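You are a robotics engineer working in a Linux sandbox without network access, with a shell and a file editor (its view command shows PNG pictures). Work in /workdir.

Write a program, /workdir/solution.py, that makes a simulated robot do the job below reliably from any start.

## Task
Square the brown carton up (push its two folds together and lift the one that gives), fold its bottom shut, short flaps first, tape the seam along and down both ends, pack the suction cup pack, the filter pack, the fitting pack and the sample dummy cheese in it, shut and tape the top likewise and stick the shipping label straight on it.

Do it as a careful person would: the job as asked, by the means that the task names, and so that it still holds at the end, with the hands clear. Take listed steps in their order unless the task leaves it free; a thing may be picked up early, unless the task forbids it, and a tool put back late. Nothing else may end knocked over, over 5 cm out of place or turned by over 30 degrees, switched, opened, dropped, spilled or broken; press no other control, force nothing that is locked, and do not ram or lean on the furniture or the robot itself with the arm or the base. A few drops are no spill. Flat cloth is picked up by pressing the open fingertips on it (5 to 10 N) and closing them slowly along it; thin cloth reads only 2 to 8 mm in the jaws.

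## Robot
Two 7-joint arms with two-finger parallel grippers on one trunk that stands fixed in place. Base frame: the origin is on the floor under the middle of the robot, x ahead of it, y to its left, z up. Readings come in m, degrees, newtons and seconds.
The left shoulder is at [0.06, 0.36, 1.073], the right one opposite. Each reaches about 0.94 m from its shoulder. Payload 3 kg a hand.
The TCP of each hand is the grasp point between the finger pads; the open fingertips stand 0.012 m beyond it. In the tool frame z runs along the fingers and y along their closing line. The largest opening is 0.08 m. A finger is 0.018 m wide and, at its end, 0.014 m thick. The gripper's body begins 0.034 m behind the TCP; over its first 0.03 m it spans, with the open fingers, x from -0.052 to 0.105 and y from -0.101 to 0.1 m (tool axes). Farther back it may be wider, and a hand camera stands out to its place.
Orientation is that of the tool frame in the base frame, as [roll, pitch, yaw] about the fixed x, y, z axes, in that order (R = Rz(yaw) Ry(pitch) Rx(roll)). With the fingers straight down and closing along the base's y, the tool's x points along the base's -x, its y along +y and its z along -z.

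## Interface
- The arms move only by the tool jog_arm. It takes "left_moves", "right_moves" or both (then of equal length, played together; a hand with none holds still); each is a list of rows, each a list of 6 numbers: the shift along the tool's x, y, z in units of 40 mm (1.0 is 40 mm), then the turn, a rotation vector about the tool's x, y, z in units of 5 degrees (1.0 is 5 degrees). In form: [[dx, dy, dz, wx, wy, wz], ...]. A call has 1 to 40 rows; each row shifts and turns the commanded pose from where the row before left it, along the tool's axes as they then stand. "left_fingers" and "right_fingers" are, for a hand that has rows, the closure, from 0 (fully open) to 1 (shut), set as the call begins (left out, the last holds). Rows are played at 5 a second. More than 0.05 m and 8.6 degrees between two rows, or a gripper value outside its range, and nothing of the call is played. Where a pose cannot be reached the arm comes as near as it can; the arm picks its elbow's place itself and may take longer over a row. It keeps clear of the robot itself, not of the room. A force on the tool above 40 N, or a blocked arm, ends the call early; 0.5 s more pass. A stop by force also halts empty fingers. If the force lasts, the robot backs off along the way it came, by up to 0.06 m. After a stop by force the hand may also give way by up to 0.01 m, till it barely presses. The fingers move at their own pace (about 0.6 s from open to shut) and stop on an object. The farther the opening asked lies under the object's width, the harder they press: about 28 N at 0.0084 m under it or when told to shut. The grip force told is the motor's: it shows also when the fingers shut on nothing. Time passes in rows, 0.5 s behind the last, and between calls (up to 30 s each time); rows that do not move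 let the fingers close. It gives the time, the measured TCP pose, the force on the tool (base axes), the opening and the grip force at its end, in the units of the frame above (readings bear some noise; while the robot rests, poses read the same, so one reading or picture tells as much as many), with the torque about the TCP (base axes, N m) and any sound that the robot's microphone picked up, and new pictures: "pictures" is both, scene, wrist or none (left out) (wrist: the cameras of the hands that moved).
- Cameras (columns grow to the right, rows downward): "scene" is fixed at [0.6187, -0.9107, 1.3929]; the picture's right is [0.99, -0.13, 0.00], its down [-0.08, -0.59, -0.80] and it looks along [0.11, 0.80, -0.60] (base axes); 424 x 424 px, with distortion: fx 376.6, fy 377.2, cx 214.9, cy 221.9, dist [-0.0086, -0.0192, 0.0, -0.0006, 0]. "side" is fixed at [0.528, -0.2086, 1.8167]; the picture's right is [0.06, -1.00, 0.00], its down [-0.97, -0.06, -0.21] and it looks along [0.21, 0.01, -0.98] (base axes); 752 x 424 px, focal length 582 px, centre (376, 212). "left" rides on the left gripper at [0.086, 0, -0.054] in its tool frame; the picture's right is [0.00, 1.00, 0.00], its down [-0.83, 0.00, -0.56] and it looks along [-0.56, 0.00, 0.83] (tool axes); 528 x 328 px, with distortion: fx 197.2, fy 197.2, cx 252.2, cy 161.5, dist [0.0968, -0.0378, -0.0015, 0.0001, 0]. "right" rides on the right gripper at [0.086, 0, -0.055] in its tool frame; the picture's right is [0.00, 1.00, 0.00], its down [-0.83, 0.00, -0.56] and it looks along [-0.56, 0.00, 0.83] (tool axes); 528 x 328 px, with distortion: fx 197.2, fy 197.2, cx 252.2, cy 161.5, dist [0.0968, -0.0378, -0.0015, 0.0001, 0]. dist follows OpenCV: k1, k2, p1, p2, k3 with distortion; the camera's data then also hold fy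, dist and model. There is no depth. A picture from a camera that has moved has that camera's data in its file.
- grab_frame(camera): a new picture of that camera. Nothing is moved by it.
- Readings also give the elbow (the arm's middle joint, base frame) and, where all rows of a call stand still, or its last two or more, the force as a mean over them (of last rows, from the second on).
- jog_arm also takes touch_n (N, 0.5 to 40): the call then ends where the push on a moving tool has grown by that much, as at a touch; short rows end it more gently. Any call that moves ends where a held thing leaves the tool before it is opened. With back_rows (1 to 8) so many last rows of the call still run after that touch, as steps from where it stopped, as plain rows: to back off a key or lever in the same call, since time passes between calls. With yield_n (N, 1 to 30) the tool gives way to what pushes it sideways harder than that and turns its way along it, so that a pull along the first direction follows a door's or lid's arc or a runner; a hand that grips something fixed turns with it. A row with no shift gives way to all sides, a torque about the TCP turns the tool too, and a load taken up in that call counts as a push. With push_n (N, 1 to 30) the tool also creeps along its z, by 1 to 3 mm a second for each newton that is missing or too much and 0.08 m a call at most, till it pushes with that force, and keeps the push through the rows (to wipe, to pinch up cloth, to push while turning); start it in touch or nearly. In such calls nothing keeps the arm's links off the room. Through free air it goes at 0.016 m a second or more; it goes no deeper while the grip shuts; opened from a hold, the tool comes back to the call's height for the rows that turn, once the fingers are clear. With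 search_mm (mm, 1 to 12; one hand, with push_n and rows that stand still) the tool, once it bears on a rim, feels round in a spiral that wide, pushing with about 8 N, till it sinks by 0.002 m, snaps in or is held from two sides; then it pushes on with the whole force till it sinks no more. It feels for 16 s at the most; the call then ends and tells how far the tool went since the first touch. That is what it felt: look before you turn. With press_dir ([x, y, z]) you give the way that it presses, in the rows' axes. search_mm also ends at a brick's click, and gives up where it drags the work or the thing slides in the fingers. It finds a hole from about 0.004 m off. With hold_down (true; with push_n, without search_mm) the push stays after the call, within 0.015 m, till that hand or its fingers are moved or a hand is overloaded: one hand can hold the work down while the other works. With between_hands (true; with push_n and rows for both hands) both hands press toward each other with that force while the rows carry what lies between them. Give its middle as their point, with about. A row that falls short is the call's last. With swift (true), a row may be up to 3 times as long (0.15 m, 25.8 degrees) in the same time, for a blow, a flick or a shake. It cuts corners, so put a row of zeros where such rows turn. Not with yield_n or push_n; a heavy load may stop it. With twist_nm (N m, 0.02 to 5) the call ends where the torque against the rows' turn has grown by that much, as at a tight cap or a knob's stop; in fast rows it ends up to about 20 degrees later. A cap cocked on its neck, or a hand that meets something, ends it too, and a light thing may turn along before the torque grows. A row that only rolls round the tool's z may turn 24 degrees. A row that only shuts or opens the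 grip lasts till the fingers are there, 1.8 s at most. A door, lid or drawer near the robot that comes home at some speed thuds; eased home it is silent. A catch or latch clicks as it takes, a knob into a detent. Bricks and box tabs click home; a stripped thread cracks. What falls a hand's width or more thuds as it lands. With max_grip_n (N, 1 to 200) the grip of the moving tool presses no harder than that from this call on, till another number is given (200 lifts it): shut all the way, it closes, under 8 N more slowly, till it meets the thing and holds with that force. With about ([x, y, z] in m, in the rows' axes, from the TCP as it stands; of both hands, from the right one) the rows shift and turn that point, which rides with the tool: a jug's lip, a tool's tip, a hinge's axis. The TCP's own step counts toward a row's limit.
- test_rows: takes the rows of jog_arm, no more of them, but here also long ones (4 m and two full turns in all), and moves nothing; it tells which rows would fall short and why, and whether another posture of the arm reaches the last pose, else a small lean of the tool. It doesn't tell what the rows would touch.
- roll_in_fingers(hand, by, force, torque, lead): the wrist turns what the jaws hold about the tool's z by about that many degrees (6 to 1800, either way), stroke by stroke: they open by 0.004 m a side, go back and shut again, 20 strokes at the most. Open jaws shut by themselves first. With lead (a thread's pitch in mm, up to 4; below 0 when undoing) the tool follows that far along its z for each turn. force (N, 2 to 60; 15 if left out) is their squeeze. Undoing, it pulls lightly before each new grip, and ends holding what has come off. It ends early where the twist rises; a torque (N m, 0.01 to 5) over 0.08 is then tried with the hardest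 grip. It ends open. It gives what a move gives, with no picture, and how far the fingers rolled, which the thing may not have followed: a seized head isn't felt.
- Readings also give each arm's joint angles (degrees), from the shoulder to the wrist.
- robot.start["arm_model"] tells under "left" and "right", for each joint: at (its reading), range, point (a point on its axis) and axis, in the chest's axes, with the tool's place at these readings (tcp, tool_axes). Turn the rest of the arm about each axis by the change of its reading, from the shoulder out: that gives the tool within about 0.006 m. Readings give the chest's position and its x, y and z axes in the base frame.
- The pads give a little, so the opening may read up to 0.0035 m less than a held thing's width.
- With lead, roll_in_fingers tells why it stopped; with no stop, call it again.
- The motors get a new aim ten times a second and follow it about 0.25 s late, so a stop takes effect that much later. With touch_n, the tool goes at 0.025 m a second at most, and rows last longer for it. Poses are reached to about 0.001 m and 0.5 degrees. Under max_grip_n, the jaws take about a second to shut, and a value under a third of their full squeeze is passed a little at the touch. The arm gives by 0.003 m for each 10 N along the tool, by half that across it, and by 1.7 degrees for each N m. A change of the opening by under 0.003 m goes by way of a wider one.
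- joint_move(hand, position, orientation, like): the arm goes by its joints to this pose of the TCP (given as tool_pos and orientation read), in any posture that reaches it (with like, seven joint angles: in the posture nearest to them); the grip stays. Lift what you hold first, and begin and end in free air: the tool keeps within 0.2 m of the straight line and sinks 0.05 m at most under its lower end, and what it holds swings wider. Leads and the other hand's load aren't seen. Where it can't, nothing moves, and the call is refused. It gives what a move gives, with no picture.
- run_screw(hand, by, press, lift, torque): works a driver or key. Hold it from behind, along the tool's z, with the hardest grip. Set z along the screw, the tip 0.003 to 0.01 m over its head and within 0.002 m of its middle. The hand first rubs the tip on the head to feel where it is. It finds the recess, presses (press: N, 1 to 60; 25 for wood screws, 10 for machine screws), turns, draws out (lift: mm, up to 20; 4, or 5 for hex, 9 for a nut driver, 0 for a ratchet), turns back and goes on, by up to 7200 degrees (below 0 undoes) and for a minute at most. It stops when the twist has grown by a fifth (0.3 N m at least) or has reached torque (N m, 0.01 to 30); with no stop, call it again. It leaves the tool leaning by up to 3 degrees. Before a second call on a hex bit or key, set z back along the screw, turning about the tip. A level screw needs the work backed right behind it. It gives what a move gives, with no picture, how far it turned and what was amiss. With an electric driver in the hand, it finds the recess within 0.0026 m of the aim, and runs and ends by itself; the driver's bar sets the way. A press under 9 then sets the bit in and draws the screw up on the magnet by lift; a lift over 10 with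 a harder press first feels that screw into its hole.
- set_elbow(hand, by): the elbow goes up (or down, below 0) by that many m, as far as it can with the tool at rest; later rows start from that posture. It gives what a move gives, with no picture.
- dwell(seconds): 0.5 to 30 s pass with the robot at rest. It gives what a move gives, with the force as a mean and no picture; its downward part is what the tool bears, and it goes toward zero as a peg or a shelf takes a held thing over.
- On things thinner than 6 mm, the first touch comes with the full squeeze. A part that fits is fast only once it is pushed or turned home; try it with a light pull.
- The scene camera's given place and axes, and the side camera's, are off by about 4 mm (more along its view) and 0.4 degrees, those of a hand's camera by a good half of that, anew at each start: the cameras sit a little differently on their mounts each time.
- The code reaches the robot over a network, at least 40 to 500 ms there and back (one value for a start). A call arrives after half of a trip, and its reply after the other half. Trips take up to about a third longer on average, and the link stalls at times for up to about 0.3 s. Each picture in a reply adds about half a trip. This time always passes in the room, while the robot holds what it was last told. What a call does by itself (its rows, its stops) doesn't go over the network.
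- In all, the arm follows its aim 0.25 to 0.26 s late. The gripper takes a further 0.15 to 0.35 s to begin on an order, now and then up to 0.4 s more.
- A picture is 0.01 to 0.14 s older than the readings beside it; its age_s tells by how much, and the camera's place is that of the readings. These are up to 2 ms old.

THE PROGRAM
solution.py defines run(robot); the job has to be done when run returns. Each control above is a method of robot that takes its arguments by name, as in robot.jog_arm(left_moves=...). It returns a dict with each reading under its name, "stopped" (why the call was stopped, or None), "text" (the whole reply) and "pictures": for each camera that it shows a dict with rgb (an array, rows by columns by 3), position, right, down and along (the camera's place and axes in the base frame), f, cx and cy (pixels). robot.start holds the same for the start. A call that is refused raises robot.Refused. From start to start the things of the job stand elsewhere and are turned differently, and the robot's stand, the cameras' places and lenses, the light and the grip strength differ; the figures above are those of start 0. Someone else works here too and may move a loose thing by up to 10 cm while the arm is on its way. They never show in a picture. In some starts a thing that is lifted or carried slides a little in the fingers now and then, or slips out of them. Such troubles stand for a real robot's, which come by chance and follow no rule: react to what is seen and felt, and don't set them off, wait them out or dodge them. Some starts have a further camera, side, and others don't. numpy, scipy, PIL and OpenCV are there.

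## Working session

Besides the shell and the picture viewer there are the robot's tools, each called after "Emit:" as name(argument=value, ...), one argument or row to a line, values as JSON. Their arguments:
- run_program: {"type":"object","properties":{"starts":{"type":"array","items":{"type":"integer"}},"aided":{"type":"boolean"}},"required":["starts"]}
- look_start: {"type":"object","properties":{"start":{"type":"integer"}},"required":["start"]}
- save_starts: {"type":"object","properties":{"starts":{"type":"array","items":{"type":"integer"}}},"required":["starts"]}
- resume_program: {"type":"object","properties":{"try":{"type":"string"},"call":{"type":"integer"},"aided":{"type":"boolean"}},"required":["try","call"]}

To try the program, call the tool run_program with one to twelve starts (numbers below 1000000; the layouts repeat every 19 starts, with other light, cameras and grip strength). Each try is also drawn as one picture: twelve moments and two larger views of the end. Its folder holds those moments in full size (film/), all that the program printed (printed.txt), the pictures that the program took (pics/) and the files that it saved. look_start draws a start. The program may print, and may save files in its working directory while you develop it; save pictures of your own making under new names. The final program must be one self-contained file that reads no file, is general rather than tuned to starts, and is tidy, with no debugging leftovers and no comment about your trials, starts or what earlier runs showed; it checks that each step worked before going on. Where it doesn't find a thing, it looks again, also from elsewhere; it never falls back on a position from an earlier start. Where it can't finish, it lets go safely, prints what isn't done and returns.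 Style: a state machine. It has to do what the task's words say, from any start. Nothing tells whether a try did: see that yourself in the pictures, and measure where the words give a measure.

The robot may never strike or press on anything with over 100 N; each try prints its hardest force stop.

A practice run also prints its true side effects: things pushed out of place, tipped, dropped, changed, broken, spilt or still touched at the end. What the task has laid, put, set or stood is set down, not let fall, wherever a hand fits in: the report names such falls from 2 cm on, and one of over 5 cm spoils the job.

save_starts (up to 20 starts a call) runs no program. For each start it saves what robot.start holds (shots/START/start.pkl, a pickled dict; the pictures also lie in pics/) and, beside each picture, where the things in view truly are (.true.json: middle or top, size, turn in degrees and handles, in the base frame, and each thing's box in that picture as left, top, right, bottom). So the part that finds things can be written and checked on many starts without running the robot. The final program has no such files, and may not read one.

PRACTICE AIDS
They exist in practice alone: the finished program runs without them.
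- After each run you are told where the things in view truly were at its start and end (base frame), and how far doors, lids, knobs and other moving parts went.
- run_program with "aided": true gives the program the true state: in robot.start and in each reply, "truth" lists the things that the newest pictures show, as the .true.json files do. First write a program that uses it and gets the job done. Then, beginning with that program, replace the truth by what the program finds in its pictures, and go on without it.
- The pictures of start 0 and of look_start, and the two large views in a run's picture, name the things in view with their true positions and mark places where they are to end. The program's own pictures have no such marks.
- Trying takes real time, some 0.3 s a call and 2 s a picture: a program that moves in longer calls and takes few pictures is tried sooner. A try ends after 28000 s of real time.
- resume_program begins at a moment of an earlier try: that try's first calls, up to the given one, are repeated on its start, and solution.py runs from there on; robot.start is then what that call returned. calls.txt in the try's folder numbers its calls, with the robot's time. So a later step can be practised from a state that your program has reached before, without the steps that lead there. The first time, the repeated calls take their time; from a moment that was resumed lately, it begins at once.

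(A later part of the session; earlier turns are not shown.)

```bash
cd /workdir; cat src/p2_shot.py src/p3_find.py src/p4_box.py
```

```text
# ---------------------------------------------------------------- pictures

def level_grid(centre, half, pitch):
    """Points of a level grid, x growing along its rows and y along its columns."""
    xs, ys = (pitch * np.arange(-round(h / pitch), round(h / pitch) + 1) for h in half)
    return np.asarray(centre, float) + xs[None, :, None] * X + ys[:, None, None] * Y


class Shot:
    """A picture from a hand's camera, white-balanced on the wooden table top."""

    WOOD = np.array([200.0, 152.0, 95.0])
    # log(red / green), log(blue / green) and how far they may stray
    TINTS = {"wood": (0.27, -0.45, 0.17), "plain": (0.0, -0.06, 0.25), "green": (-0.55, -0.4, 0.42),
             "blue": (-0.42, 0.42, 0.42), "orange": (0.56, -1.1, 0.42)}

    # The camera's drawn place and axes in the tool frame, and the outline (right, down; mm) that it would see
    # of an open finger's black pad at PAD_DEPTH.
    PLACE, AXES = np.array([0.0857, 0.0, -0.0546]), np.array([[0, 1, 0], [-0.827, 0, -0.562], [-0.562, 0, 0.827]])
    PAD = np.array([(48.3, 26.9), (37.9, 27.1), (37.4, 29.0), (37.9, 30.9), (36.3, 31.5), (35.8, 34.6), (36.4, 40.2),
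                    (39.2, 42.6), (38.4, 44.7), (40.5, 51.0), (49.1, 51.3), (54.8, 40.9), (56.0, 40.7)])
    PAD_DEPTH = 0.095

    def __init__(self, picture, tool, mount=(0.0, 0.0, 0.0)):
        """mount: how far the camera sits from its drawn place, along its own axes."""
        self.mount = np.asarray(mount, float)
        self.eye = tool.p + tool.R @ (self.PLACE + self.mount @ self.AXES)
        self.axes = np.array([picture[k] for k in ("right", "down", "along")], float)
        self.focal = np.array([picture["f"], picture.get("fy", picture["f"])], float)
        self.centre = np.array([picture["cx"], picture["cy"]], float) - 0.5
        self.distortion = list(picture.get("dist", [0.0] * 5))
        self.rgb = np.asarray(picture["rgb"], np.float32)
        self.seen = self._beside_fingers()
        self.colour = self.rgb
        self._maps = {}

    def _lens(self, local):
        depth = np.maximum(local[..., 2], 1e-3)
        x, y = local[..., 0] / depth, local[..., 1] / depth
        k1, k2, p1, p2, k3 = self.distortion
        r = np.minimum(x * x + y * y, 2.6)
        radial = 1 + k1 * r + k2 * r * r + k3 * r ** 3
        bent = [x * radial + 2 * p1 * x * y + p2 * (r + 2 * x * x), y * radial + p1 * (r + 2 * y * y) + 2 * p2 * x * y]
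        return np.stack(bent, -1) * self.focal + self.centre

    def pixels(self, points):
        return self._lens((np.asarray(points, float) - self.eye) @ self.axes.T)

    def _beside_fingers(self):
        """1 where the picture is not hidden by the hand's own open fingers."""
        seen = np.ones(self.rgb.shape[:2], np.float32)
        outlines = [[(0.036, 0.015), (0.058, 0.015), (0.036, -0.012), (0.062, -0.012)],
                    [(0.04, -0.005), (0.06, -0.005), (0.05, -0.05), (0.1, -0.05)]]
        for side in (1, -1):
            for outline in outlines:
                corners = np.array([(x, side * y, z) for x in (-0.012, 0.012) for y, z in outline])
                pixels = self._lens((corners - self.PLACE) @ self.AXES.T - self.mount)
                cv2.fillConvexPoly(seen, cv2.convexHull(np.round(pixels).astype(np.int32)), 0)
        return seen

    def _pad(self, side, mount):
        return self._lens(np.column_stack([self.PAD * (side, 1) / 1000, [self.PAD_DEPTH] * len(self.PAD)]) - mount)

    def find_mount(self, other):
        """Where the camera really sits, from where the open fingers' pads show in this picture and another."""
        def slopes(image):
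            image = cv2.GaussianBlur(image.astype(np.float32), (0, 0), 1.0)
            return np.dstack([cv2.Sobel(image, cv2.CV_32F, 1, 0), cv2.Sobel(image, cv2.CV_32F, 0, 1)])

        picture = slopes(np.sqrt(np.maximum(self.rgb, other.rgb).mean(axis=2)))
        mount = np.zeros(3)
        for reach in (24, 5):
            middles = []
            for side in (1, -1):
                outline = self._pad(side, mount)
                corner = np.floor(outline.min(axis=0)).astype(int) - 5
                width, height = np.ceil(outline.max(axis=0)).astype(int) + 6 - corner
                drawn = np.ones((8 * height, 8 * width), np.float32)
                cv2.fillPoly(drawn, [np.round(8 * (outline - corner) + 3.5).astype(np.int32)], 0)
                window = picture[corner[1] - reach:, corner[0] - reach:][:height + 2 * reach, :width + 2 * reach]
                match = cv2.matchTemplate(window, slopes(cv2.resize(drawn, (width, height), interpolation=cv2.INTER_AREA)),
                                          cv2.TM_CCORR)
                peak = cv2.minMaxLoc(cv2.resize(match, None, fx=8, fy=8, interpolation=cv2.INTER_CUBIC))[3]
                middles.append(outline.mean(axis=0) + (np.array(peak) - 3.5) / 8 - reach)
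            mount = least_squares(lambda m: np.ravel([self._pad(side, m).mean(axis=0) - middle for side, middle
                                                      in zip((1, -1), middles)]), mount, x_scale=0.001).x
        return mount

    def sample(self, image, points):
        """The image's values at these points in space (an array of rows by columns by 3); 0 outside."""
        uv = np.clip(self.pixels(points), -9, 9999).astype(np.float32)
        return cv2.remap(image, uv[..., 0], uv[..., 1], cv2.INTER_LINEAR, borderValue=0)

    def wood(self, table):
        """The colour that this picture gives the table top."""
        points = level_grid((0.74, -0.23, table), (0.16, 0.47), 0.005)
        rgb = self.sample(self.rgb, points)[self.sample(self.seen, points) > 0.99]
        warm = (rgb[:, 0] > 1.05 * rgb[:, 1]) & (rgb[:, 1] > 1.15 * rgb[:, 2]) & (rgb[:, 1] > 50)
        return np.median(rgb[warm], axis=0) if warm.sum() > 200 else self.WOOD

    def balance(self, wood):
        self.colour = self.rgb * (self.WOOD / wood).astype(np.float32)
        return self

    def map(self, name):
        """How much, from 0 to 1, each pixel is of this kind."""
        if name not in self._maps:
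            logs = np.log(cv2.GaussianBlur(self.colour, (0, 0), 0.5) + 4)
            grey = logs.mean(axis=2)
            if name in self.TINTS:
                red, blue, spread = self.TINTS[name]
                stray = np.hypot(logs[..., 0] - logs[..., 1] - red, logs[..., 2] - logs[..., 1] - blue)
                kind = np.exp(-(stray / spread) ** 4) * np.clip((grey - np.log(22)) / 0.5, 0, 1)
            elif name == "white":
                kind = self.map("plain") * np.clip((np.exp(grey) - 70) / 90, 0, 1)
            elif name == "black":
                kind = np.clip((110 - np.exp(logs[..., 0])) / 40, 0, 1) * (1 - self.map("wood"))
            else:
                around = cv2.morphologyEx(grey, cv2.MORPH_CLOSE, np.ones((9, 9), np.uint8))
                on_card = np.clip(3 * cv2.blur(self.map("wood"), (17, 17)) - 1.2, 0, 1)
                kind = np.clip((around - grey - 0.06) / 0.4, 0, 1) * on_card
            self._maps[name] = (kind * self.seen).astype(np.float32)
        return self._maps[name]


# ---------------------------------------------------------------- finding things that lie on the table

class Place(NamedTuple):
    """Where a thing lies: its middle on the table top and the heading of its long axis."""
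    p: np.ndarray
    yaw: float
    score: float = 0.0

    @property
    def along(self):
        return heading(self.yaw)

    @property
    def across(self):
        return heading(self.yaw + 90)

    def at(self, a, b=0.0, h=0.0):
        return self.p + a * self.along + b * self.across + h * Z

    def outside(self, points, half):
        """How far these points are outside a rectangle with these half sides round the thing."""
        d = np.asarray(points)[..., :2] - self.p[:2]
        a, b = np.abs(d @ self.along[:2]) - half[0], np.abs(d @ self.across[:2]) - half[1]
        return np.hypot(np.maximum(a, 0), np.maximum(b, 0)) + np.minimum(np.maximum(a, b), 0)


class Stencil:
    """Draws soft-edged shapes, in a thing's own axes, on a level grid."""

    def __init__(self, reach, pitch, yaw):
        grid = level_grid((0, 0, 0), (reach, reach), pitch)
        self.a, self.b, self.pitch = grid @ heading(yaw), grid @ heading(yaw + 90), pitch

    def box(self, half_a, half_b, a=0.0, b=0.0):
        inside = [np.clip(0.5 + (half - np.abs(d)) / self.pitch, 0, 1) for half, d in
                  ((half_a, self.a - a), (half_b, self.b - b))]
        return inside[0] * inside[1]

    def disc(self, radius):
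        return np.clip(0.5 + (radius - np.hypot(self.a, self.b)) / self.pitch, 0, 1)


class Pattern(NamedTuple):
    """How a thing looks from above: draw gives (kind of pixel, weight, shape) for its parts."""
    height: float
    reach: float
    yaws: tuple
    least: float
    draw: object

    def _best(self, shot, centre, half, pitch, yaws):
        rim = round(self.reach / pitch) * pitch
        half = [round(h / pitch) * pitch for h in half]
        grid, views, scores = level_grid(centre + self.height * Z, np.add(half, rim), pitch), {}, []
        for yaw in yaws:
            kernels = {}
            for kind, weight, shape in self.draw(Stencil(self.reach, pitch, yaw)):
                kernels[kind] = kernels.get(kind, 0) + weight * shape / shape.sum()
            for kind in kernels.keys() - views.keys():
                views[kind] = shot.sample(shot.map(kind), grid)
            score = sum(cv2.matchTemplate(views[kind], kernel.astype(np.float32), cv2.TM_CCORR)
                        for kind, kernel in kernels.items())
            _, top, _, (column, row) = cv2.minMaxLoc(score)
            scores.append(Place(centre + (column * pitch - half[0]) * X + (row * pitch - half[1]) * Y, yaw, top))
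        return max(scores, key=lambda place: place.score)

    def find(self, shots, centre, half, yaws=None):
        """The best match in these pictures within half (x, y) of centre, or None."""
        first, last, step = yaws or self.yaws
        coarse = [(self._best(shot, centre, half, 0.003, np.arange(first, last + 1e-6, step)), shot) for shot in shots]
        place, shot = max(coarse, key=lambda pair: pair[0].score)
        spread = np.linspace(-step, step, 13) if last > first else [0]
        place = self._best(shot, place.p, (0.007, 0.007), 0.001, place.yaw + np.array(spread))
        return place if place.score >= self.least else None


class Item(NamedTuple):
    """A thing to pack: its look, and how far below its top and aside of its middle it is held for that."""
    name: str
    size: tuple
    pattern: Pattern
    depth: float
    aside: float

    @property
    def half(self):
        return self.size[0] / 2, self.size[1] / 2

    @property
    def spans(self):
        return [(-half, half) for half in self.half]

    @property
    def round(self):
        return self.size[0] == self.size[1]


def pack(name, size, tint, depth):
    """A coloured box with a white label on its top."""
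    def draw(s):
        label = s.box(0.45 * size[0], 0.29 * size[1])
        border = s.box(size[0] / 2, size[1] / 2) - label
        around = s.box(size[0] / 2 + 0.03, size[1] / 2 + 0.03) - s.box(size[0] / 2 + 0.02, size[1] / 2 + 0.02)
        return [(tint, 0.5, border), ("plain", -0.5, border), ("plain", 0.5, label), (tint, -0.5, label),
                ("wood", -0.15, label), ("plain", -0.2, around)]
    return Item(name, size, Pattern(size[2], 0.075, (0, 170, 10), 0.42, draw), depth, 0.006)


def draw_cheese(s):
    sticker, rind = s.disc(0.015), s.disc(0.021) - s.disc(0.015)
    return [("blue", 0.55, sticker), ("blue", -0.5, rind), ("plain", 0.45, rind),
            ("blue", -0.8, s.disc(0.04) - s.disc(0.024))]


def draw_flat_carton(s):
    slots = s.box(0.003, 0.037, -0.0305, 0.085) + s.box(0.003, 0.037, -0.0305, -0.085)
    lettering = s.box(0.076, 0.008, 0.0745, 0.008)
    sheet = s.box(0.17, 0.115)
    return [("line", 1.0, slots), ("line", 1.0, lettering), ("line", -2.0, sheet), ("wood", 0.3, sheet),
            ("line", -0.5, s.box(0.003, 0.035, -0.0305))]


def draw_label(s):
    paper, margin = s.box(0.057, 0.038), s.box(0.057, 0.038) - s.box(0.049, 0.032)
    around = s.box(0.065, 0.046) - paper
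    feeder = (s.box(0.047, 0.052, 0.02) - s.box(0.047, 0.04, 0.02))
    return [("white", 0.2, paper), ("white", 0.5, margin), ("white", -0.6, around), ("black", 0.3, feeder)]


def draw_hub(s):
    hub, roll = s.disc(0.037), s.disc(0.053) - s.disc(0.039)
    return [("blue", 0.55, hub), ("blue", -0.5, roll), ("orange", 0.45, roll)]


def draw_handle(s):
    handle = s.box(0.058, 0.012)
    return [("blue", 1.0, handle), ("blue", -0.8, s.box(0.07, 0.03, -0.012) - s.box(0.06, 0.012, -0.002))]


CHEESE = Pattern(0.036, 0.042, (0, 0, 1), 0.42, draw_cheese)
ITEMS = (pack("suction cup pack", (0.075, 0.046, 0.036), "green", 0.01),
         pack("filter pack", (0.062, 0.042, 0.040), "blue", 0.011),
         pack("fitting pack", (0.070, 0.044, 0.028), "orange", 0.015),
         Item("sample dummy cheese", (0.05, 0.05, 0.036), CHEESE, 0.02, 0.0))
FLAT_CARTON = Pattern(0.011, 0.21, (-170, -10, 4), 0.98, draw_flat_carton)
LABEL = Pattern(0.075, 0.09, (-80, 80, 8), 0.5, draw_label)
HUB = Pattern(0.056, 0.055, (0, 0, 1), 0.45, draw_hub)
HANDLE = Pattern(0.04, 0.09, (-60, 60, 6), 0.4, draw_handle)


def find_gun(shots, centre, half):
    """The tape gun: the middle of its handle and the heading from there to its head."""
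    hub = HUB.find(shots, centre, half)
    handle = hub and HANDLE.find(shots, hub.p - 0.11 * X, (0.06, 0.11))
    if not handle or abs(norm(hub.p - handle.p) - 0.13) > 0.025:
        return None
    gun = Place(hub.p, azimuth(hub.p - handle.p) - 12)
    return Place(gun.at(-0.128, -0.027), gun.yaw, hub.score)


def find_roller(shot, expected, across):
    """How far to the left of its expected place the taped roller hangs, seen from along the seam; or None."""
    steps = 0.001 * np.arange(-100, 101)
    grid = expected + steps[None, :, None] * across + steps[60:140, None, None] * Z
    kernel = np.full((32, 76), -1.0, np.float32)
    kernel[10:, 14:-14] = 1
    match = cv2.matchTemplate(shot.sample(shot.map("orange"), grid), kernel / kernel.clip(0).sum(), cv2.TM_CCORR)
    _, score, _, (column, _) = cv2.minMaxLoc(match)
    return steps[column + 38] - 0.0005 if score > 0.45 else None


# ---------------------------------------------------------------- finding the standing carton

class Edge(NamedTuple):
    """A pair of level edges of the carton: along its seam or not, how far off its middle, and above its rim."""
    lengthwise: bool
    offset: float
    height: float

    def points(self, yaw, skew):
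        along, across = heading(yaw)[:2], heading(yaw + 90 + skew)[:2]
        run, aside = (0.098 * along, across) if self.lengthwise else (0.068 * across, along)
        return np.vstack([np.linspace(-1, 1, 15)[:, None] * run + side * self.offset * aside for side in (1, -1)])

    def contrast(self, shot, grid, yaw, skew):
        """How much each point of a level grid, raised to this edge's height, looks like such an edge."""
        view = cv2.GaussianBlur(np.log(shot.sample(shot.colour, grid + self.height * Z) + 8), (0, 0), 0.9)
        normal = heading(yaw + 90 if self.lengthwise else yaw + skew)
        slope = sum(cv2.Sobel(view, cv2.CV_32F, *order) * float(part) for order, part in zip(((1, 0), (0, 1)), normal))
        slope = np.sqrt(np.mean(slope ** 2, axis=2)) / 8
        seen = cv2.erode(shot.sample(shot.seen, grid + self.height * Z), np.ones((7, 7), np.uint8))
        return slope / (slope + 0.03) * seen


# What shows of the carton from above, by the state of the flaps that are uppermost.
OUTLINES = {"up": (Edge(True, 0.0765, 0.076), Edge(False, 0.1065, 0.072)),
            "spread": (Edge(True, 0.075, 0.0), Edge(False, 0.1065, 0.072)),
            "shut": (Edge(True, 0.0775, 0.001), Edge(False, 0.107, 0.0), Edge(True, 0.0, 0.002)),
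            "taped": (Edge(True, 0.0775, 0.001), Edge(False, 0.107, 0.0))}


def find_box(shot, box, skew, flaps, reach):
    """The carton within reach of where it was, and by how much it is out of square; the place holds the score."""
    edges, half = OUTLINES[flaps], round(0.17 + reach, 3)
    grid = level_grid(box.p, (half, half), 0.001)
    maps = [edge.contrast(shot, grid, box.yaw, skew) for edge in edges]
    best = 0.0, np.zeros(2), box.yaw, skew
    for span, step, turns, turn, blur in ((reach, 0.004, 3 + int(40 * reach), 2.5, 3.0), (0.005, 0.001, 3, 0.8, 1.8),
                                          (0.0012, 0.0004, 3, 0.25, 1.5)):
        blurred = [cv2.GaussianBlur(image, (0, 0), blur) for image in maps]
        shifts = level_grid((*best[1], 0), (span, span), step).reshape(-1, 3)[:, :2]
        steps, found = turn * np.arange(-turns, turns + 1), []
        for yaw in best[2] + steps:
            for shear in best[3] + 1.6 * steps if flaps in ("up", "spread") else [skew]:
                cells = [(1000 * (shifts[:, None] + edge.points(yaw, shear) + half)).astype(np.float32) for edge in edges]
                score = np.mean([cv2.remap(image, cell, None, cv2.INTER_LINEAR).mean(axis=1)
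                                 for image, cell in zip(blurred, cells)], axis=0)
                found.append((score.max(), shifts[score.argmax()], yaw, shear))
        best = max(found, key=lambda option: option[0])
    score, shift, yaw, shear = best
    return Place(box.p + (*shift, 0), float(yaw), float(score)), float(shear)
```

```bash
cd /workdir; cat src/p5_plan.py; cat src/dev0.py src/dev1.py
```

```text
# ---------------------------------------------------------------- planning room for the work

class Solid(NamedTuple):
    """An upright block that stands for something which the hands must keep off."""
    place: Place
    half: tuple
    top: float

    def gap(self, points):
        beside, above = self.place.outside(points, self.half), np.asarray(points)[..., 2] - self.top
        return np.hypot(np.maximum(beside, 0), np.maximum(above, 0)) + np.minimum(np.maximum(beside, above), 0)


def block(place, a, b, top):
    """A solid that spans the ranges a and b in the axes of place."""
    return Solid(Place(place.at(np.mean(a), np.mean(b)), place.yaw), (np.ptp(a) / 2, np.ptp(b) / 2), top)


def footprint(place, a, b, pitch=0.01):
    """Points that cover the ranges a and b in the axes of place."""
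    along, across = (np.linspace(*r, int(np.ceil(np.ptp(r) / pitch)) + 1) for r in (a, b))
    return (place.p + along[:, None, None] * place.along + across[None, :, None] * place.across).reshape(-1, 3)


def hand_points(pose, opening):
    """Points on the fingers, the gripper's body, its camera and the wrist."""
    finger = ((0.0, TIP), (0.014, TIP), (0.016, -0.01), (0.033, -0.034))
    points = [(x, s * (opening / 2 + y), z) for x in (-0.009, 0.009) for s in (1, -1) for y, z in finger]
    points += [(x, y, z) for x in (-0.032, 0.032) for y in np.linspace(-0.101, 0.101, 9) for z in (-0.034, -0.09)]
    points += [(x, y, z) for x in (-0.052, 0.06, 0.085, 0.105) for y in (-0.024, 0.024) for z in (-0.035, -0.07)]
    points += [(0.05 * cos(k), 0.05 * sin(k), z) for k in range(0, 360, 60) for z in (-0.13, -0.19)]
    return pose.p[..., None, :] + np.array(points) @ np.swapaxes(pose.R, -1, -2)


class Grip(NamedTuple):
    """A way to hold an item: pinched at this width or, with no width, pressed on from above to be slid."""
    hand: str
    pose: Pose
    width: float

    @property
    def opening(self):
        return min(self.width + 0.022, OPENING) if self.width else 0.004

    def moved(self, old, new):
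        """The same grip on the item when it lies at new instead of old."""
        return self._replace(pose=self.pose.turned(rot(Z, wrap(new.yaw - old.yaw, 180)), old.p).shifted(new.p - old.p))


class Site:
    """What is known of the table: its outline, what stands on it and where there is room."""

    MIDDLE, HALF, PITCH = (0.8, -0.25), (0.4, 0.8), 0.005
    SHEET = ((-0.18, 0.18), (-0.124, 0.124))

    def __init__(self, arms, table, shots, items, carton, gun, label):
        self.arms, self.table = arms, table
        self.items, self.carton, self.gun, self.label = items, carton, gun, label
        self.grid = level_grid((*self.MIDDLE, table), self.HALF, self.PITCH)
        wood = (np.max([s.sample(s.map("wood"), self.grid) for s in shots], axis=0) > 0.4).astype(np.uint8)
        wood = cv2.morphologyEx(wood, cv2.MORPH_OPEN, np.ones((3, 3), np.uint8))
        _, labels, stats, _ = cv2.connectedComponentsWithStats(wood)
        top = np.zeros_like(wood)
        outline = cv2.convexHull(cv2.findNonZero((labels == 1 + stats[1:, cv2.CC_STAT_AREA].argmax()).astype(np.uint8)))
        cv2.fillConvexPoly(top, outline, 1)
        self.inset = self._distance(top)
        middle = np.abs(self.grid[:, 0, 1] + 0.2) < 0.15
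        self.edge = float(np.median(self.grid[0, top[middle].argmax(axis=1), 0]))
        strange = (wood == 0) & (self.grid[..., 0] > self.edge + 0.25)
        for solid in self.fixed() + self.loose():
            strange &= solid.place.outside(self.grid, solid.half) > 0.035
        strange = cv2.morphologyEx(strange.astype(np.uint8), cv2.MORPH_OPEN, np.ones((7, 7), np.uint8))
        self.from_strange = self._distance(1 - strange) - self._distance(strange)

    def _distance(self, mask):
        return self.PITCH * cv2.distanceTransform(mask.astype(np.uint8), cv2.DIST_L2, 5)

    def _lookup(self, image, points):
        cell = np.round((np.asarray(points)[..., :2] - self.grid[0, 0, :2]) / self.PITCH).astype(int)
        return image[np.clip(cell[..., 1], 0, image.shape[0] - 1), np.clip(cell[..., 0], 0, image.shape[1] - 1)]

    def fixed(self):
        """The label feeder and the tape gun."""
        t = self.table
        return [block(self.label, (-0.036, 0.088), (-0.062, 0.062), t + 0.077),
                block(self.label, (-0.058, 0.0), (-0.039, 0.039), t + 0.077),
                block(self.gun, (-0.062, 0.08), (-0.013, 0.013), t + 0.045),
                block(self.gun, (0.078, 0.178), (-0.028, 0.082), t + 0.06),
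                block(self.gun, (0.1, 0.156), (-0.028, 0.082), t + 0.06),
                block(self.gun, (0.17, 0.25), (-0.048, 0.02), t + 0.06)]

    def loose(self, but=None):
        return [Solid(place, item.half, self.table + item.size[2]) for item, place in self.items.items() if item != but]

    def open_box(self, box):
        """The upright carton with its long flaps spread."""
        return [block(box, (-0.11, 0.11), (-0.146, 0.146), self.table + 0.145),
                block(box, (-0.11, 0.11), (-0.08, 0.08), self.table + 0.175)]

    def sheet(self):
        return [block(self.carton, *self.SHEET, self.table + 0.013)]

    def gap(self, points, solids):
        """How far these points are from the solids and from whatever else stands at the back of the table."""
        points = np.asarray(points)
        strange = self._lookup(self.from_strange, points) + 0.4 * np.maximum(points[..., 2] - self.table - 0.03, 0)
        return np.min([strange] + [solid.gap(points) for solid in solids], axis=0)

    def crowding(self, points, margin):
        return float(np.sum(np.maximum(margin - self.gap(points, self.fixed()), 0) ** 2)) * 1e4

    def room(self, hand, poses, opening, solids):
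        """The hand's clearance in each of these poses; below 0 also where the arm can't reach it from above."""
        reached = np.minimum(self.arms.slack(hand, poses), self.arms.slack(hand, poses.up(0.09))) > 0
        reached &= self.arms.roll_margin(hand, poses) > 14
        points = hand_points(Pose(poses.p[reached], poses.R[reached]), opening)
        gaps = np.minimum(self.gap(points, self.fixed() + solids), 4 * (points[..., 2] - self.table - 0.002))
        room = np.full(len(reached), -1.0)
        room[reached] = gaps.min(axis=-1, initial=1.0) - 0.005
        return room

    def work_spot(self):
        """Where the carton is to stand, its seam pointing at the robot."""
        def cost(box):
            points = np.vstack([footprint(box, (-0.11, 0.11), (-0.15, 0.15)),
                                footprint(box, (-0.12, 0.08), (0.15, 0.2)),
                                footprint(box, (-0.11, 0.11), (-0.2, -0.15)),
                                footprint(box, (0.11, 0.17), (-0.06, 0.08))]) + 0.03 * Z
            return self.crowding(points, 0.015) + 400 * (2 * (box.p[0] - 0.695) ** 2 + (box.p[1] + 0.21) ** 2)
        near = max(0.68, self.edge + 0.1)
        return min((Place(np.array([x, y, self.table]), 0.0) for x in near + np.arange(0, 0.031, 0.005)
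                    for y in np.arange(-0.25, -0.169, 0.005)), key=cost)

    def squaring_spot(self):
        """Where the flat carton is to lie so that each hand can get at one of its folds."""
        def cost(sheet):
            points = np.vstack([footprint(sheet, *self.SHEET),
                                footprint(sheet, (-0.23, -0.18), (-0.1, 0.1)) + 0.045 * Z,
                                footprint(sheet, (-0.31, -0.23), (-0.025, 0.025)) + 0.045 * Z,
                                footprint(sheet, (0.18, 0.225), (-0.05, 0.05)),
                                footprint(sheet, (0.18, 0.275), (-0.1, 0.1)) + 0.035 * Z])
            slack = self.arms.slack("left", pointing(sheet.at(-0.175), sheet.along, 90))
            return (self.crowding(points, 0.012) + 1e5 * max(0.012 - slack, 0) ** 2
                    + 200 * (2 * (sheet.p[0] - 0.66) ** 2 + (sheet.p[1] + 0.28) ** 2))
        near = max(0.635, self.edge + 0.055)
        return min((Place(np.array([x, y, self.table]), -90.0) for x in near + np.arange(0, 0.061, 0.01)
                    for y in np.arange(-0.36, -0.199, 0.01)), key=cost)

    def slide_route(self, goal):
        """Places through which the flat carton slides to goal without brushing anything."""
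        def route(aside, turned):
            via = Place((self.carton.p + goal.p) / 2 + aside, self.carton.yaw + turned * (goal.yaw - self.carton.yaw))
            return [Place(a.p + f * (b.p - a.p), a.yaw + f * (b.yaw - a.yaw))
                    for a, b in ((self.carton, via), (via, goal)) for f in np.linspace(0.2, 1, 5)]

        def cost(places):
            length = sum(norm(b.p - a.p) for a, b in zip([self.carton] + places, places))
            over_edge = sum(max(self.edge + 0.05 - place.p[0], 0) for place in places)
            swept = sum(self.crowding(footprint(place, *self.SHEET, 0.015), 0.012) for place in places)
            return swept + 200 * over_edge + 10 * length + abs(places[4].yaw - (self.carton.yaw + goal.yaw) / 2) / 200
        shifts = np.arange(-0.06, 0.061, 0.03)
        return min((route(x * X + y * Y, turned) for x in shifts for y in shifts for turned in (0, 0.5, 1)), key=cost)

    def work_zone(self, box, sheet):
        """The part of the table that squaring, standing up and shutting the carton need."""
        tall = self.table + 1
        return [block(box, (-0.2, 0.2), (-0.2, 0.165), tall),
                block(sheet, (-0.195, 0.2), (-0.135, 0.135), tall),
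                block(sheet, (-0.225, 0.0), (-0.065, 0.065), tall),
                block(sheet, (-0.2, 0.0), (-0.3, -0.1), tall)]

    def _ranked(self, options, solids):
        """The grips that fit out of these (cost, grip), best first."""
        ranked = []
        for hand, opening in sorted({(grip.hand, grip.opening) for _, grip in options}):
            group = [(cost, grip) for cost, grip in options if (grip.hand, grip.opening) == (hand, opening)]
            poses = stack([grip.pose for _, grip in group])
            rooms, margins = self.room(hand, poses, opening, solids), self.arms.roll_margin(hand, poses)
            ranked += [(cost - 1500 * min(room, 0.012) - 0.05 * min(margin, 90), grip)
                       for (cost, grip), room, margin in zip(group, rooms, margins) if room > 0]
        return [grip for _, grip in sorted(ranked, key=lambda pair: pair[0])]

    def pinches(self, item, solids):
        """Ways for either hand to pinch an item where it lies."""
        place, options = self.items[item], []
        for turn in range(0, 360, 20) if item.round else (0, 180) if item.size[0] > 0.065 else (0, 180, 90, 270):
            lengthwise = not item.round and turn % 180 == 90
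            way = heading(place.yaw + turn)
            for lean in (0, 10, -10, 18, -18, -26, -34, -42):
                for depth in (0.02, 0.013):
                    for aside in (0,) if item.round or lengthwise else (0, 0.012, -0.012):
                        pose = pointing(place.at(0, 0, item.size[2] - depth) + aside * way, way, 90 - lean)
                        cost = abs(lean) + 25 * lengthwise + 600 * abs(aside) - 800 * depth
                        options += [(cost, Grip(hand, pose, item.size[0 if lengthwise else 1])) for hand in HANDS]
        return self._ranked(options, self.loose(item) + solids)

    def presses(self, item, solids):
        """Ways for either hand to set a corner of its fingertips on the middle of an item's top."""
        top, options = self.items[item].at(0, 0, item.size[2]), []
        for lean, toward in [(0, 0)] + [(lean, toward) for lean in (12, 22, 32) for toward in range(0, 360, 30)]:
            for spin in range(0, 360, 30):
                R = rot(heading(toward), lean) @ frame(-Z, heading(spin))
                corner = np.array([*(-np.clip(10 * R[2, :2], -1, 1) * (0.009, 0.016)), TIP])
                options += [(lean, Grip(hand, Pose(top - R @ corner, R), 0.0)) for hand in HANDS]
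        return self._ranked(options, self.loose(item) + solids)

    def _packing_poses(self, item, spots, yaws):
        """For each place of an item the upright poses that pinch it across, as packing needs them."""
        turns = np.arange(0, 360, 30) if item.round else np.array([0, 180])
        ways = np.radians(np.asarray(yaws, float)[:, None] + turns)
        ways = np.stack([np.cos(ways), np.sin(ways), 0 * ways], axis=-1)
        points = np.asarray(spots)[:, None] - item.aside * ways + (item.size[2] - item.depth + TIP) * Z
        R = np.stack([-ways, np.cross(Z, ways), 0 * ways - Z], axis=-1)
        return Pose(points.reshape(-1, 3), R.reshape(-1, 3, 3))

    def packing_grip(self, item, box):
        place = self.items[item]
        options = [(0, Grip("right", Pose(p, R), item.size[1]))
                   for p, R in zip(*self._packing_poses(item, [place.p], [place.yaw]))]
        return next(iter(self._ranked(options, self.loose(item) + self.open_box(box))), None)

    def _free_places(self, item, keep_off, turns):
        """Middles and turns with which the item would lie on the table, clear of all else; and its room there."""
        place = self.items[item]
        spots = level_grid((0.72, 0.12, self.table), (0.18, 0.24), 0.012).reshape(-1, 3)
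        spots = spots[self._lookup(self.inset, spots) > item.half[1]]
        found = []
        for turn in turns:
            rims = spots[:, None] + footprint(Place(0 * X, place.yaw + turn), *item.spans, 0.025)
            room = np.minimum(self.gap(rims, self.fixed() + self.loose(item)), self._lookup(self.inset, rims))
            free = np.minimum(room - 0.014, np.min([solid.gap(rims) for solid in keep_off], axis=0)).min(axis=1) > 0
            found.append((spots[free], np.full(free.sum(), turn), room.min(axis=1)[free]))
        return [np.concatenate(part) for part in zip(*found)]

    def carry(self, item, box, keep_off, solids, to_pack):
        """A pinch and a new place for an item: near, and if need be or can be ready for packing."""
        place, others = self.items[item], self.loose(item)
        spots, turns, rooms = self._free_places(item, keep_off, range(-82, 83, 15))
        if not len(spots):
            return None
        poses = self._packing_poses(item, spots, place.yaw + turns)
        opening = Grip("right", None, item.size[1]).opening
        ready = np.minimum(self.room("right", poses, opening, others + self.open_box(box)) - 0.004,
                           self.arms.slack("right", poses.up(0.09)) - 0.006).reshape(len(spots), -1).max(axis=1)
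        costs = (np.linalg.norm(spots - place.p, axis=1) + np.abs(turns) / 3000 - 4 * np.minimum(rooms, 0.04)
                 + np.where(ready > 0, -10 * np.minimum(ready, 0.015), 0.4 + 2 * np.maximum(0.08 - spots[:, 1], 0)))
        order = [i for i in np.argsort(costs) if ready[i] > 0 or not to_pack]
        spins = Rotation.from_rotvec(np.radians(turns)[:, None] * Z).as_matrix()
        grips = self.pinches(item, solids)
        for part in (order[:300], order[300:2500]):
            for grip in [g for hand in HANDS for g in [g for g in grips if g.hand == hand][:24:4]] if part else []:
                ends = Pose(spots[part] + spins[part] @ (grip.pose.p - place.p), spins[part] @ grip.pose.R)
                fits = self.room(grip.hand, ends, grip.opening, others + solids) > 0
                if fits.any():
                    best = part[fits.argmax()]
                    return grip, Place(spots[best], place.yaw + turns[best])
        return None

    def slide(self, item, keep_off, solids):
        """A press and a new place for an item that no pinch can take away: nearer to the robot and roomier."""
        place, others = self.items[item], self.fixed() + self.loose(item) + keep_off
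        rim = footprint(place, *item.spans, 0.012)
        least = min(self.gap(rim, others).min() - 0.002, 0.008)
        options = []
        for step in [length * heading(k) for length in (0.05, 0.08, 0.11) for k in range(0, 360, 15)]:
            if all(self.gap(rim + f * step, others).min() > least for f in np.linspace(0.2, 1, 5)):
                room = min(self.gap(rim + step + 0.05 * Z, others).min(), self.gap(rim + step, others).min() + 0.03)
                if self._lookup(self.inset, rim + step).min() > 0.02:
                    options.append((norm(place.p + step - (0.68, 0.1, self.table)) - 2 * min(room, 0.08), step))
        grips = self.presses(item, solids)[:40]
        for _, step in sorted(options, key=lambda option: option[0]):
            for grip in grips:
                way = stack([grip.pose.shifted(f * step) for f in (0.33, 0.67, 1)])
                if self.room(grip.hand, way, grip.opening, self.loose(item) + solids).min() > 0:
                    return grip, Place(place.p + step, place.yaw)
        return None

    def label_grip(self, hand):
        """The pose that pinches the label's overhanging edge from the front."""
        way = self.label.along
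        return Pose(self.label.at(-0.054, 0, 0.081), frame(way * cos(38) - Z * sin(38), SIDE[hand] * self.label.across))

    def label_plan(self, box):
        """The hand that fetches the label, and where the shut carton must stand to leave it room."""
        for shift in np.arange(0, 0.26, 0.02):
            moved = Place(box.p + shift * Y, box.yaw)
            solid = block(moved, (-0.11, 0.11), (-0.08, 0.08), box.p[2] + 0.003)
            for hand in HANDS:
                pose = self.label_grip(hand)
                way = stack([pose, pose.shifted(-0.04 * self.label.along), pose.up(0.06)])
                if self.arms.slack(hand, way).min() > 0.003 and solid.gap(hand_points(way, 0.04)).min() > 0.008:
                    return hand, moved
        raise Setback("no hand can get at the label")

# ======== dev shim
import builtins, pickle, base64, time as _time, traceback
_LOG=open('log.txt','w')
np.set_printoptions(precision=4, suppress=True, linewidth=200)
def log(*a,**k): builtins.print(*a,**k,file=_LOG,flush=True)
def print(*a,**k): builtins.print(*a,**k); log('PRINT',*a,**k)
TRUTH={}
class Spy:
    def __init__(s,r):
        s.r=r; s.start=r.start; s.Refused=r.Refused; s.n=0; s.fresh={}; s.note(r.start); s.pic=0
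    def note(s,o):
        t=o.get('truth')
        if t:
            s.fresh={x['name']:x for x in (t['things'] if isinstance(t,dict) else t)}; TRUTH.update(s.fresh)
    def __getattr__(s,name):
        f=getattr(s.r,name)
        def call(**k):
            s.n+=1
            try: o=f(**k)
            except s.r.Refused as e:
                log('#',s.n+BASE,name,'REFUSED',e); raise
            s.note(o)
            if name=='grab_frame':
                p=dict(o['pictures'][k['camera']]); p['truth']=s.fresh if o.get('truth') else {}
                p['rgb']=cv2.imencode('.png',np.ascontiguousarray(p['rgb']))[1]
                p['caller']=[f.name for f in traceback.extract_stack()[-6:-1]]
                h=k['camera']
                if h in HANDS and getattr(s,'job',None):
                    p['tool']=tuple(s.job.arms.pose(h)); p['extra']={'box':s.job.box and tuple(s.job.box),'state':s.state}
                    if h in s.job.mount: p['mount']=s.job.mount[h]; p['wood']=s.job.wood[h]
                pickle.dump(p,open('shot_%03d_%s.pkl'%(s.n+BASE,k['camera']),'wb'))
                log('#',s.n+BASE,'look',k['camera'],p['caller'][-3:-1]); return o
            if 'time' not in o: return o
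            hs=[h for h in HANDS if h+'_moves' in k or k.get('hand')==h] or HANDS
            who=[f for f in traceback.extract_stack()[:-1] if f.name not in ('move','go','grip','press','swing_to')][-1]
            out=f"# {s.n+BASE} {who.name}:{who.lineno} t={o['time']:.0f}"
            for h in hs:
                out+=' %s[%.3f %.3f %.3f] F[%.0f %.0f %.0f] w%.4f q[%s]'%(h[0].upper(),*o[h+'_tool_pos'],*o[h+'_contact_force'],o[h+'_grip_width'],' '.join('%.0f'%q for q in o[h+'_joint angles']))
            for l in o['text'].split('\n'):
                if l.startswith('heard') or 'out of reach' in l: out+=' >>'+l[:200]
            if o['stopped']: out+=' STOP '+('touch' if 'as was asked' in o['stopped'] else o['stopped'][:150])
            log(out); return o
        return call
BASE=0
def angles(arms,cam='scene'):
    arms.robot.fresh={}; arms.robot.grab_frame(camera=cam); new=arms.robot.fresh; c=new.get('brown carton',{})
    log('    truth',c.get('centre'),c.get('yaw'),c.get('tilt'),*sorted(''.join(w[0] for w in k.split()[2:4])+'='+str(round(v['now'])) for k,v in new.items() if 'now' in v))

# ======== dev harness
import zlib
_orig_find=Pattern.find
def _logged_find(self,shots,centre,half,yaws=None):
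    r=_orig_find(self,shots,centre,half,yaws)
    name={id(i.pattern):i.name for i in ITEMS}.get(id(self)) or {id(FLAT_CARTON):'brown carton',id(LABEL):'shipping label'}.get(id(self))
    if name:
        t=TRUTH.get(name)
        if r is None: log('    find',name,'NONE')
        elif t:
            c=np.array(t['centre'])+(.075*heading(t['yaw']) if name=='brown carton' else 0)
            log('    find %s at %.3f %.3f yaw %.0f score %.2f err %.1f %.1f mm %.1f deg'%(name,*r.p[:2],r.yaw,r.score,*(1e3*(r.p-c)[:2]),wrap(r.yaw-t['yaw'],90)))
        else: log('    find %s at %.3f %.3f yaw %.0f score %.2f'%(name,*r.p[:2],r.yaw,r.score))
    return r
Pattern.find=_logged_find
_orig_gun=find_gun
def find_gun(shots,centre,half):
    r=_orig_gun(shots,centre,half); t=TRUTH.get('blue tape gun')
    log('    find gun',r and (r.p,round(r.yaw,1),round(r.score,2)),t and (t.get('handles'),t['yaw'])); return r
_orig_roller=find_roller
def find_roller(*a):
    r=_orig_roller(*a); t=SPY[0].fresh.get('blue tape gun'); log('    roller',r,'tilt',SPY[0].job.gun_tilt,t and t.get('tilt')); return r
def true_box(T,rim):
    f,b=T['brown carton'],T['brown carton back wall']; F,B=np.array(f['centre']),np.array(b['centre'])
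    yaw=wrap(f['yaw'],180); d=(B-F)*np.sign(B[1]-F[1]); c=(F+B)/2
    if 'brown carton left wall' in T: skew=(T['brown carton left wall']['now']-90)*(1 if rim>.88 else -1)
    else: skew=azimuth(d)-90-yaw
    return Place(at_height(c,rim),float(yaw+0)),float(skew)
def flapstr(new):
    c=new.get('brown carton',{})
    return ' '.join([str(c.get('centre')),'yaw',str(c.get('yaw')),'tilt',str(c.get('tilt'))]+sorted(''.join(w[0] for w in k.split()[2:4])+'='+str(round(v['now'])) for k,v in new.items() if 'now' in v))
_real_box=globals().get('find_box')
SPY=[None]
def find_box(shot,box,*a,**k):
    spy=SPY[0]; T=dict(spy.fresh)
    if AIDED_BOX and not('brown carton' in T and 'brown carton back wall' in T):
        spy.grab_frame(camera='scene'); T.update(spy.fresh)
    ok='brown carton' in T and 'brown carton back wall' in T
    t=true_box(T,box.p[2]) if ok else None
    if ok: log('    truebox %s yaw %.1f skew %.1f |'%(t[0].p,t[0].yaw,t[1]),flapstr(T))
    if AIDED_BOX: return t
    r=_real_box(shot,box,*a,**k); log('    box',r); return r
_wait=Arms.wait
def _logged_wait(self,seconds):
    _wait(self,seconds)
    if AIDED_BOX: angles(self)
Arms.wait=_logged_wait
def enc(x):
    if isinstance(x,Item): return ('#item',ITEMS.index(x))
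    if isinstance(x,tuple) and hasattr(x,'_fields'): return ('#nt',type(x).__name__,[enc(v) for v in x])
    if isinstance(x,Site): return ('#site',{k:enc(v) for k,v in x.__dict__.items() if k not in('arms','grid')})
    if isinstance(x,Counter): return ('#cnt',dict(x))
    if isinstance(x,dict): return ('#dict',[(enc(k),enc(v)) for k,v in x.items()])
    if isinstance(x,list): return [enc(v) for v in x]
    if isinstance(x,np.ndarray) and x.size>1000: return x.astype(np.float16)
    return x
def dec(x,job):
    if isinstance(x,tuple) and x and isinstance(x[0],str) and x[0].startswith('#'):
        if x[0]=='#item': return ITEMS[x[1]]
        if x[0]=='#nt': return globals()[x[1]](*[dec(v,job) for v in x[2]])
        if x[0]=='#cnt': return Counter(x[1])
        if x[0]=='#dict': return {dec(k,job):dec(v,job) for k,v in x[1]}
        s=Site.__new__(Site); s.__dict__={k:dec(v,job) for k,v in x[1].items()}; s.arms=job.arms; s.grid=level_grid((*s.MIDDLE,s.table),s.HALF,s.PITCH); return s
    if isinstance(x,list): return [dec(v,job) for v in x]
    if isinstance(x,np.ndarray) and x.dtype==np.float16: return x.astype(np.float32)
    return x
def run(robot):
    global BASE
    spy=SPY[0]=Spy(robot); names=[n for n in STATES]
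    def wrapstate(n):
        f=getattr(Job,n)
        def g(self):
            call=spy.n+BASE
            key=n+('_top' if self.upright else '')
            spy.job=self; spy.state=key
            log('STATE',key,'call',call,'t=%.0f'%self.arms.reply['time'])
            d={k:enc(v) for k,v in self.__dict__.items() if k not in('robot','arms','survey')}
            open('state_%03d_%s.pkl'%(call,key),'wb').write(zlib.compress(pickle.dumps((n,call,d,enc(self.arms.aim)))))
            if key in STOP: return None
            return f(self)
        g.__name__=n; setattr(Job,n,g)
    for n in names: wrapstate(n)
    if RESUME:
        n,BASE,d,aim=pickle.loads(zlib.decompress(base64.b64decode(RESUME)))
        job=Job.__new__(Job); job.robot=spy
        if 'chest position' not in spy.start: spy.start['chest position']=[0,0,1.073]
        fresh=Job(spy); job.__dict__.update(fresh.__dict__); job.__dict__.update({k:dec(v,job) for k,v in d.items()}); job.arms.aim=dec(aim,job)
        job.survey=getattr(job,FIRST or n)
    else: job=Job(spy)
    try: job.run()
    except Exception: log(traceback.format_exc()); raise
    log('END t=%.0f calls %d'%(job.arms.reply['time'],spy.n+BASE))
```

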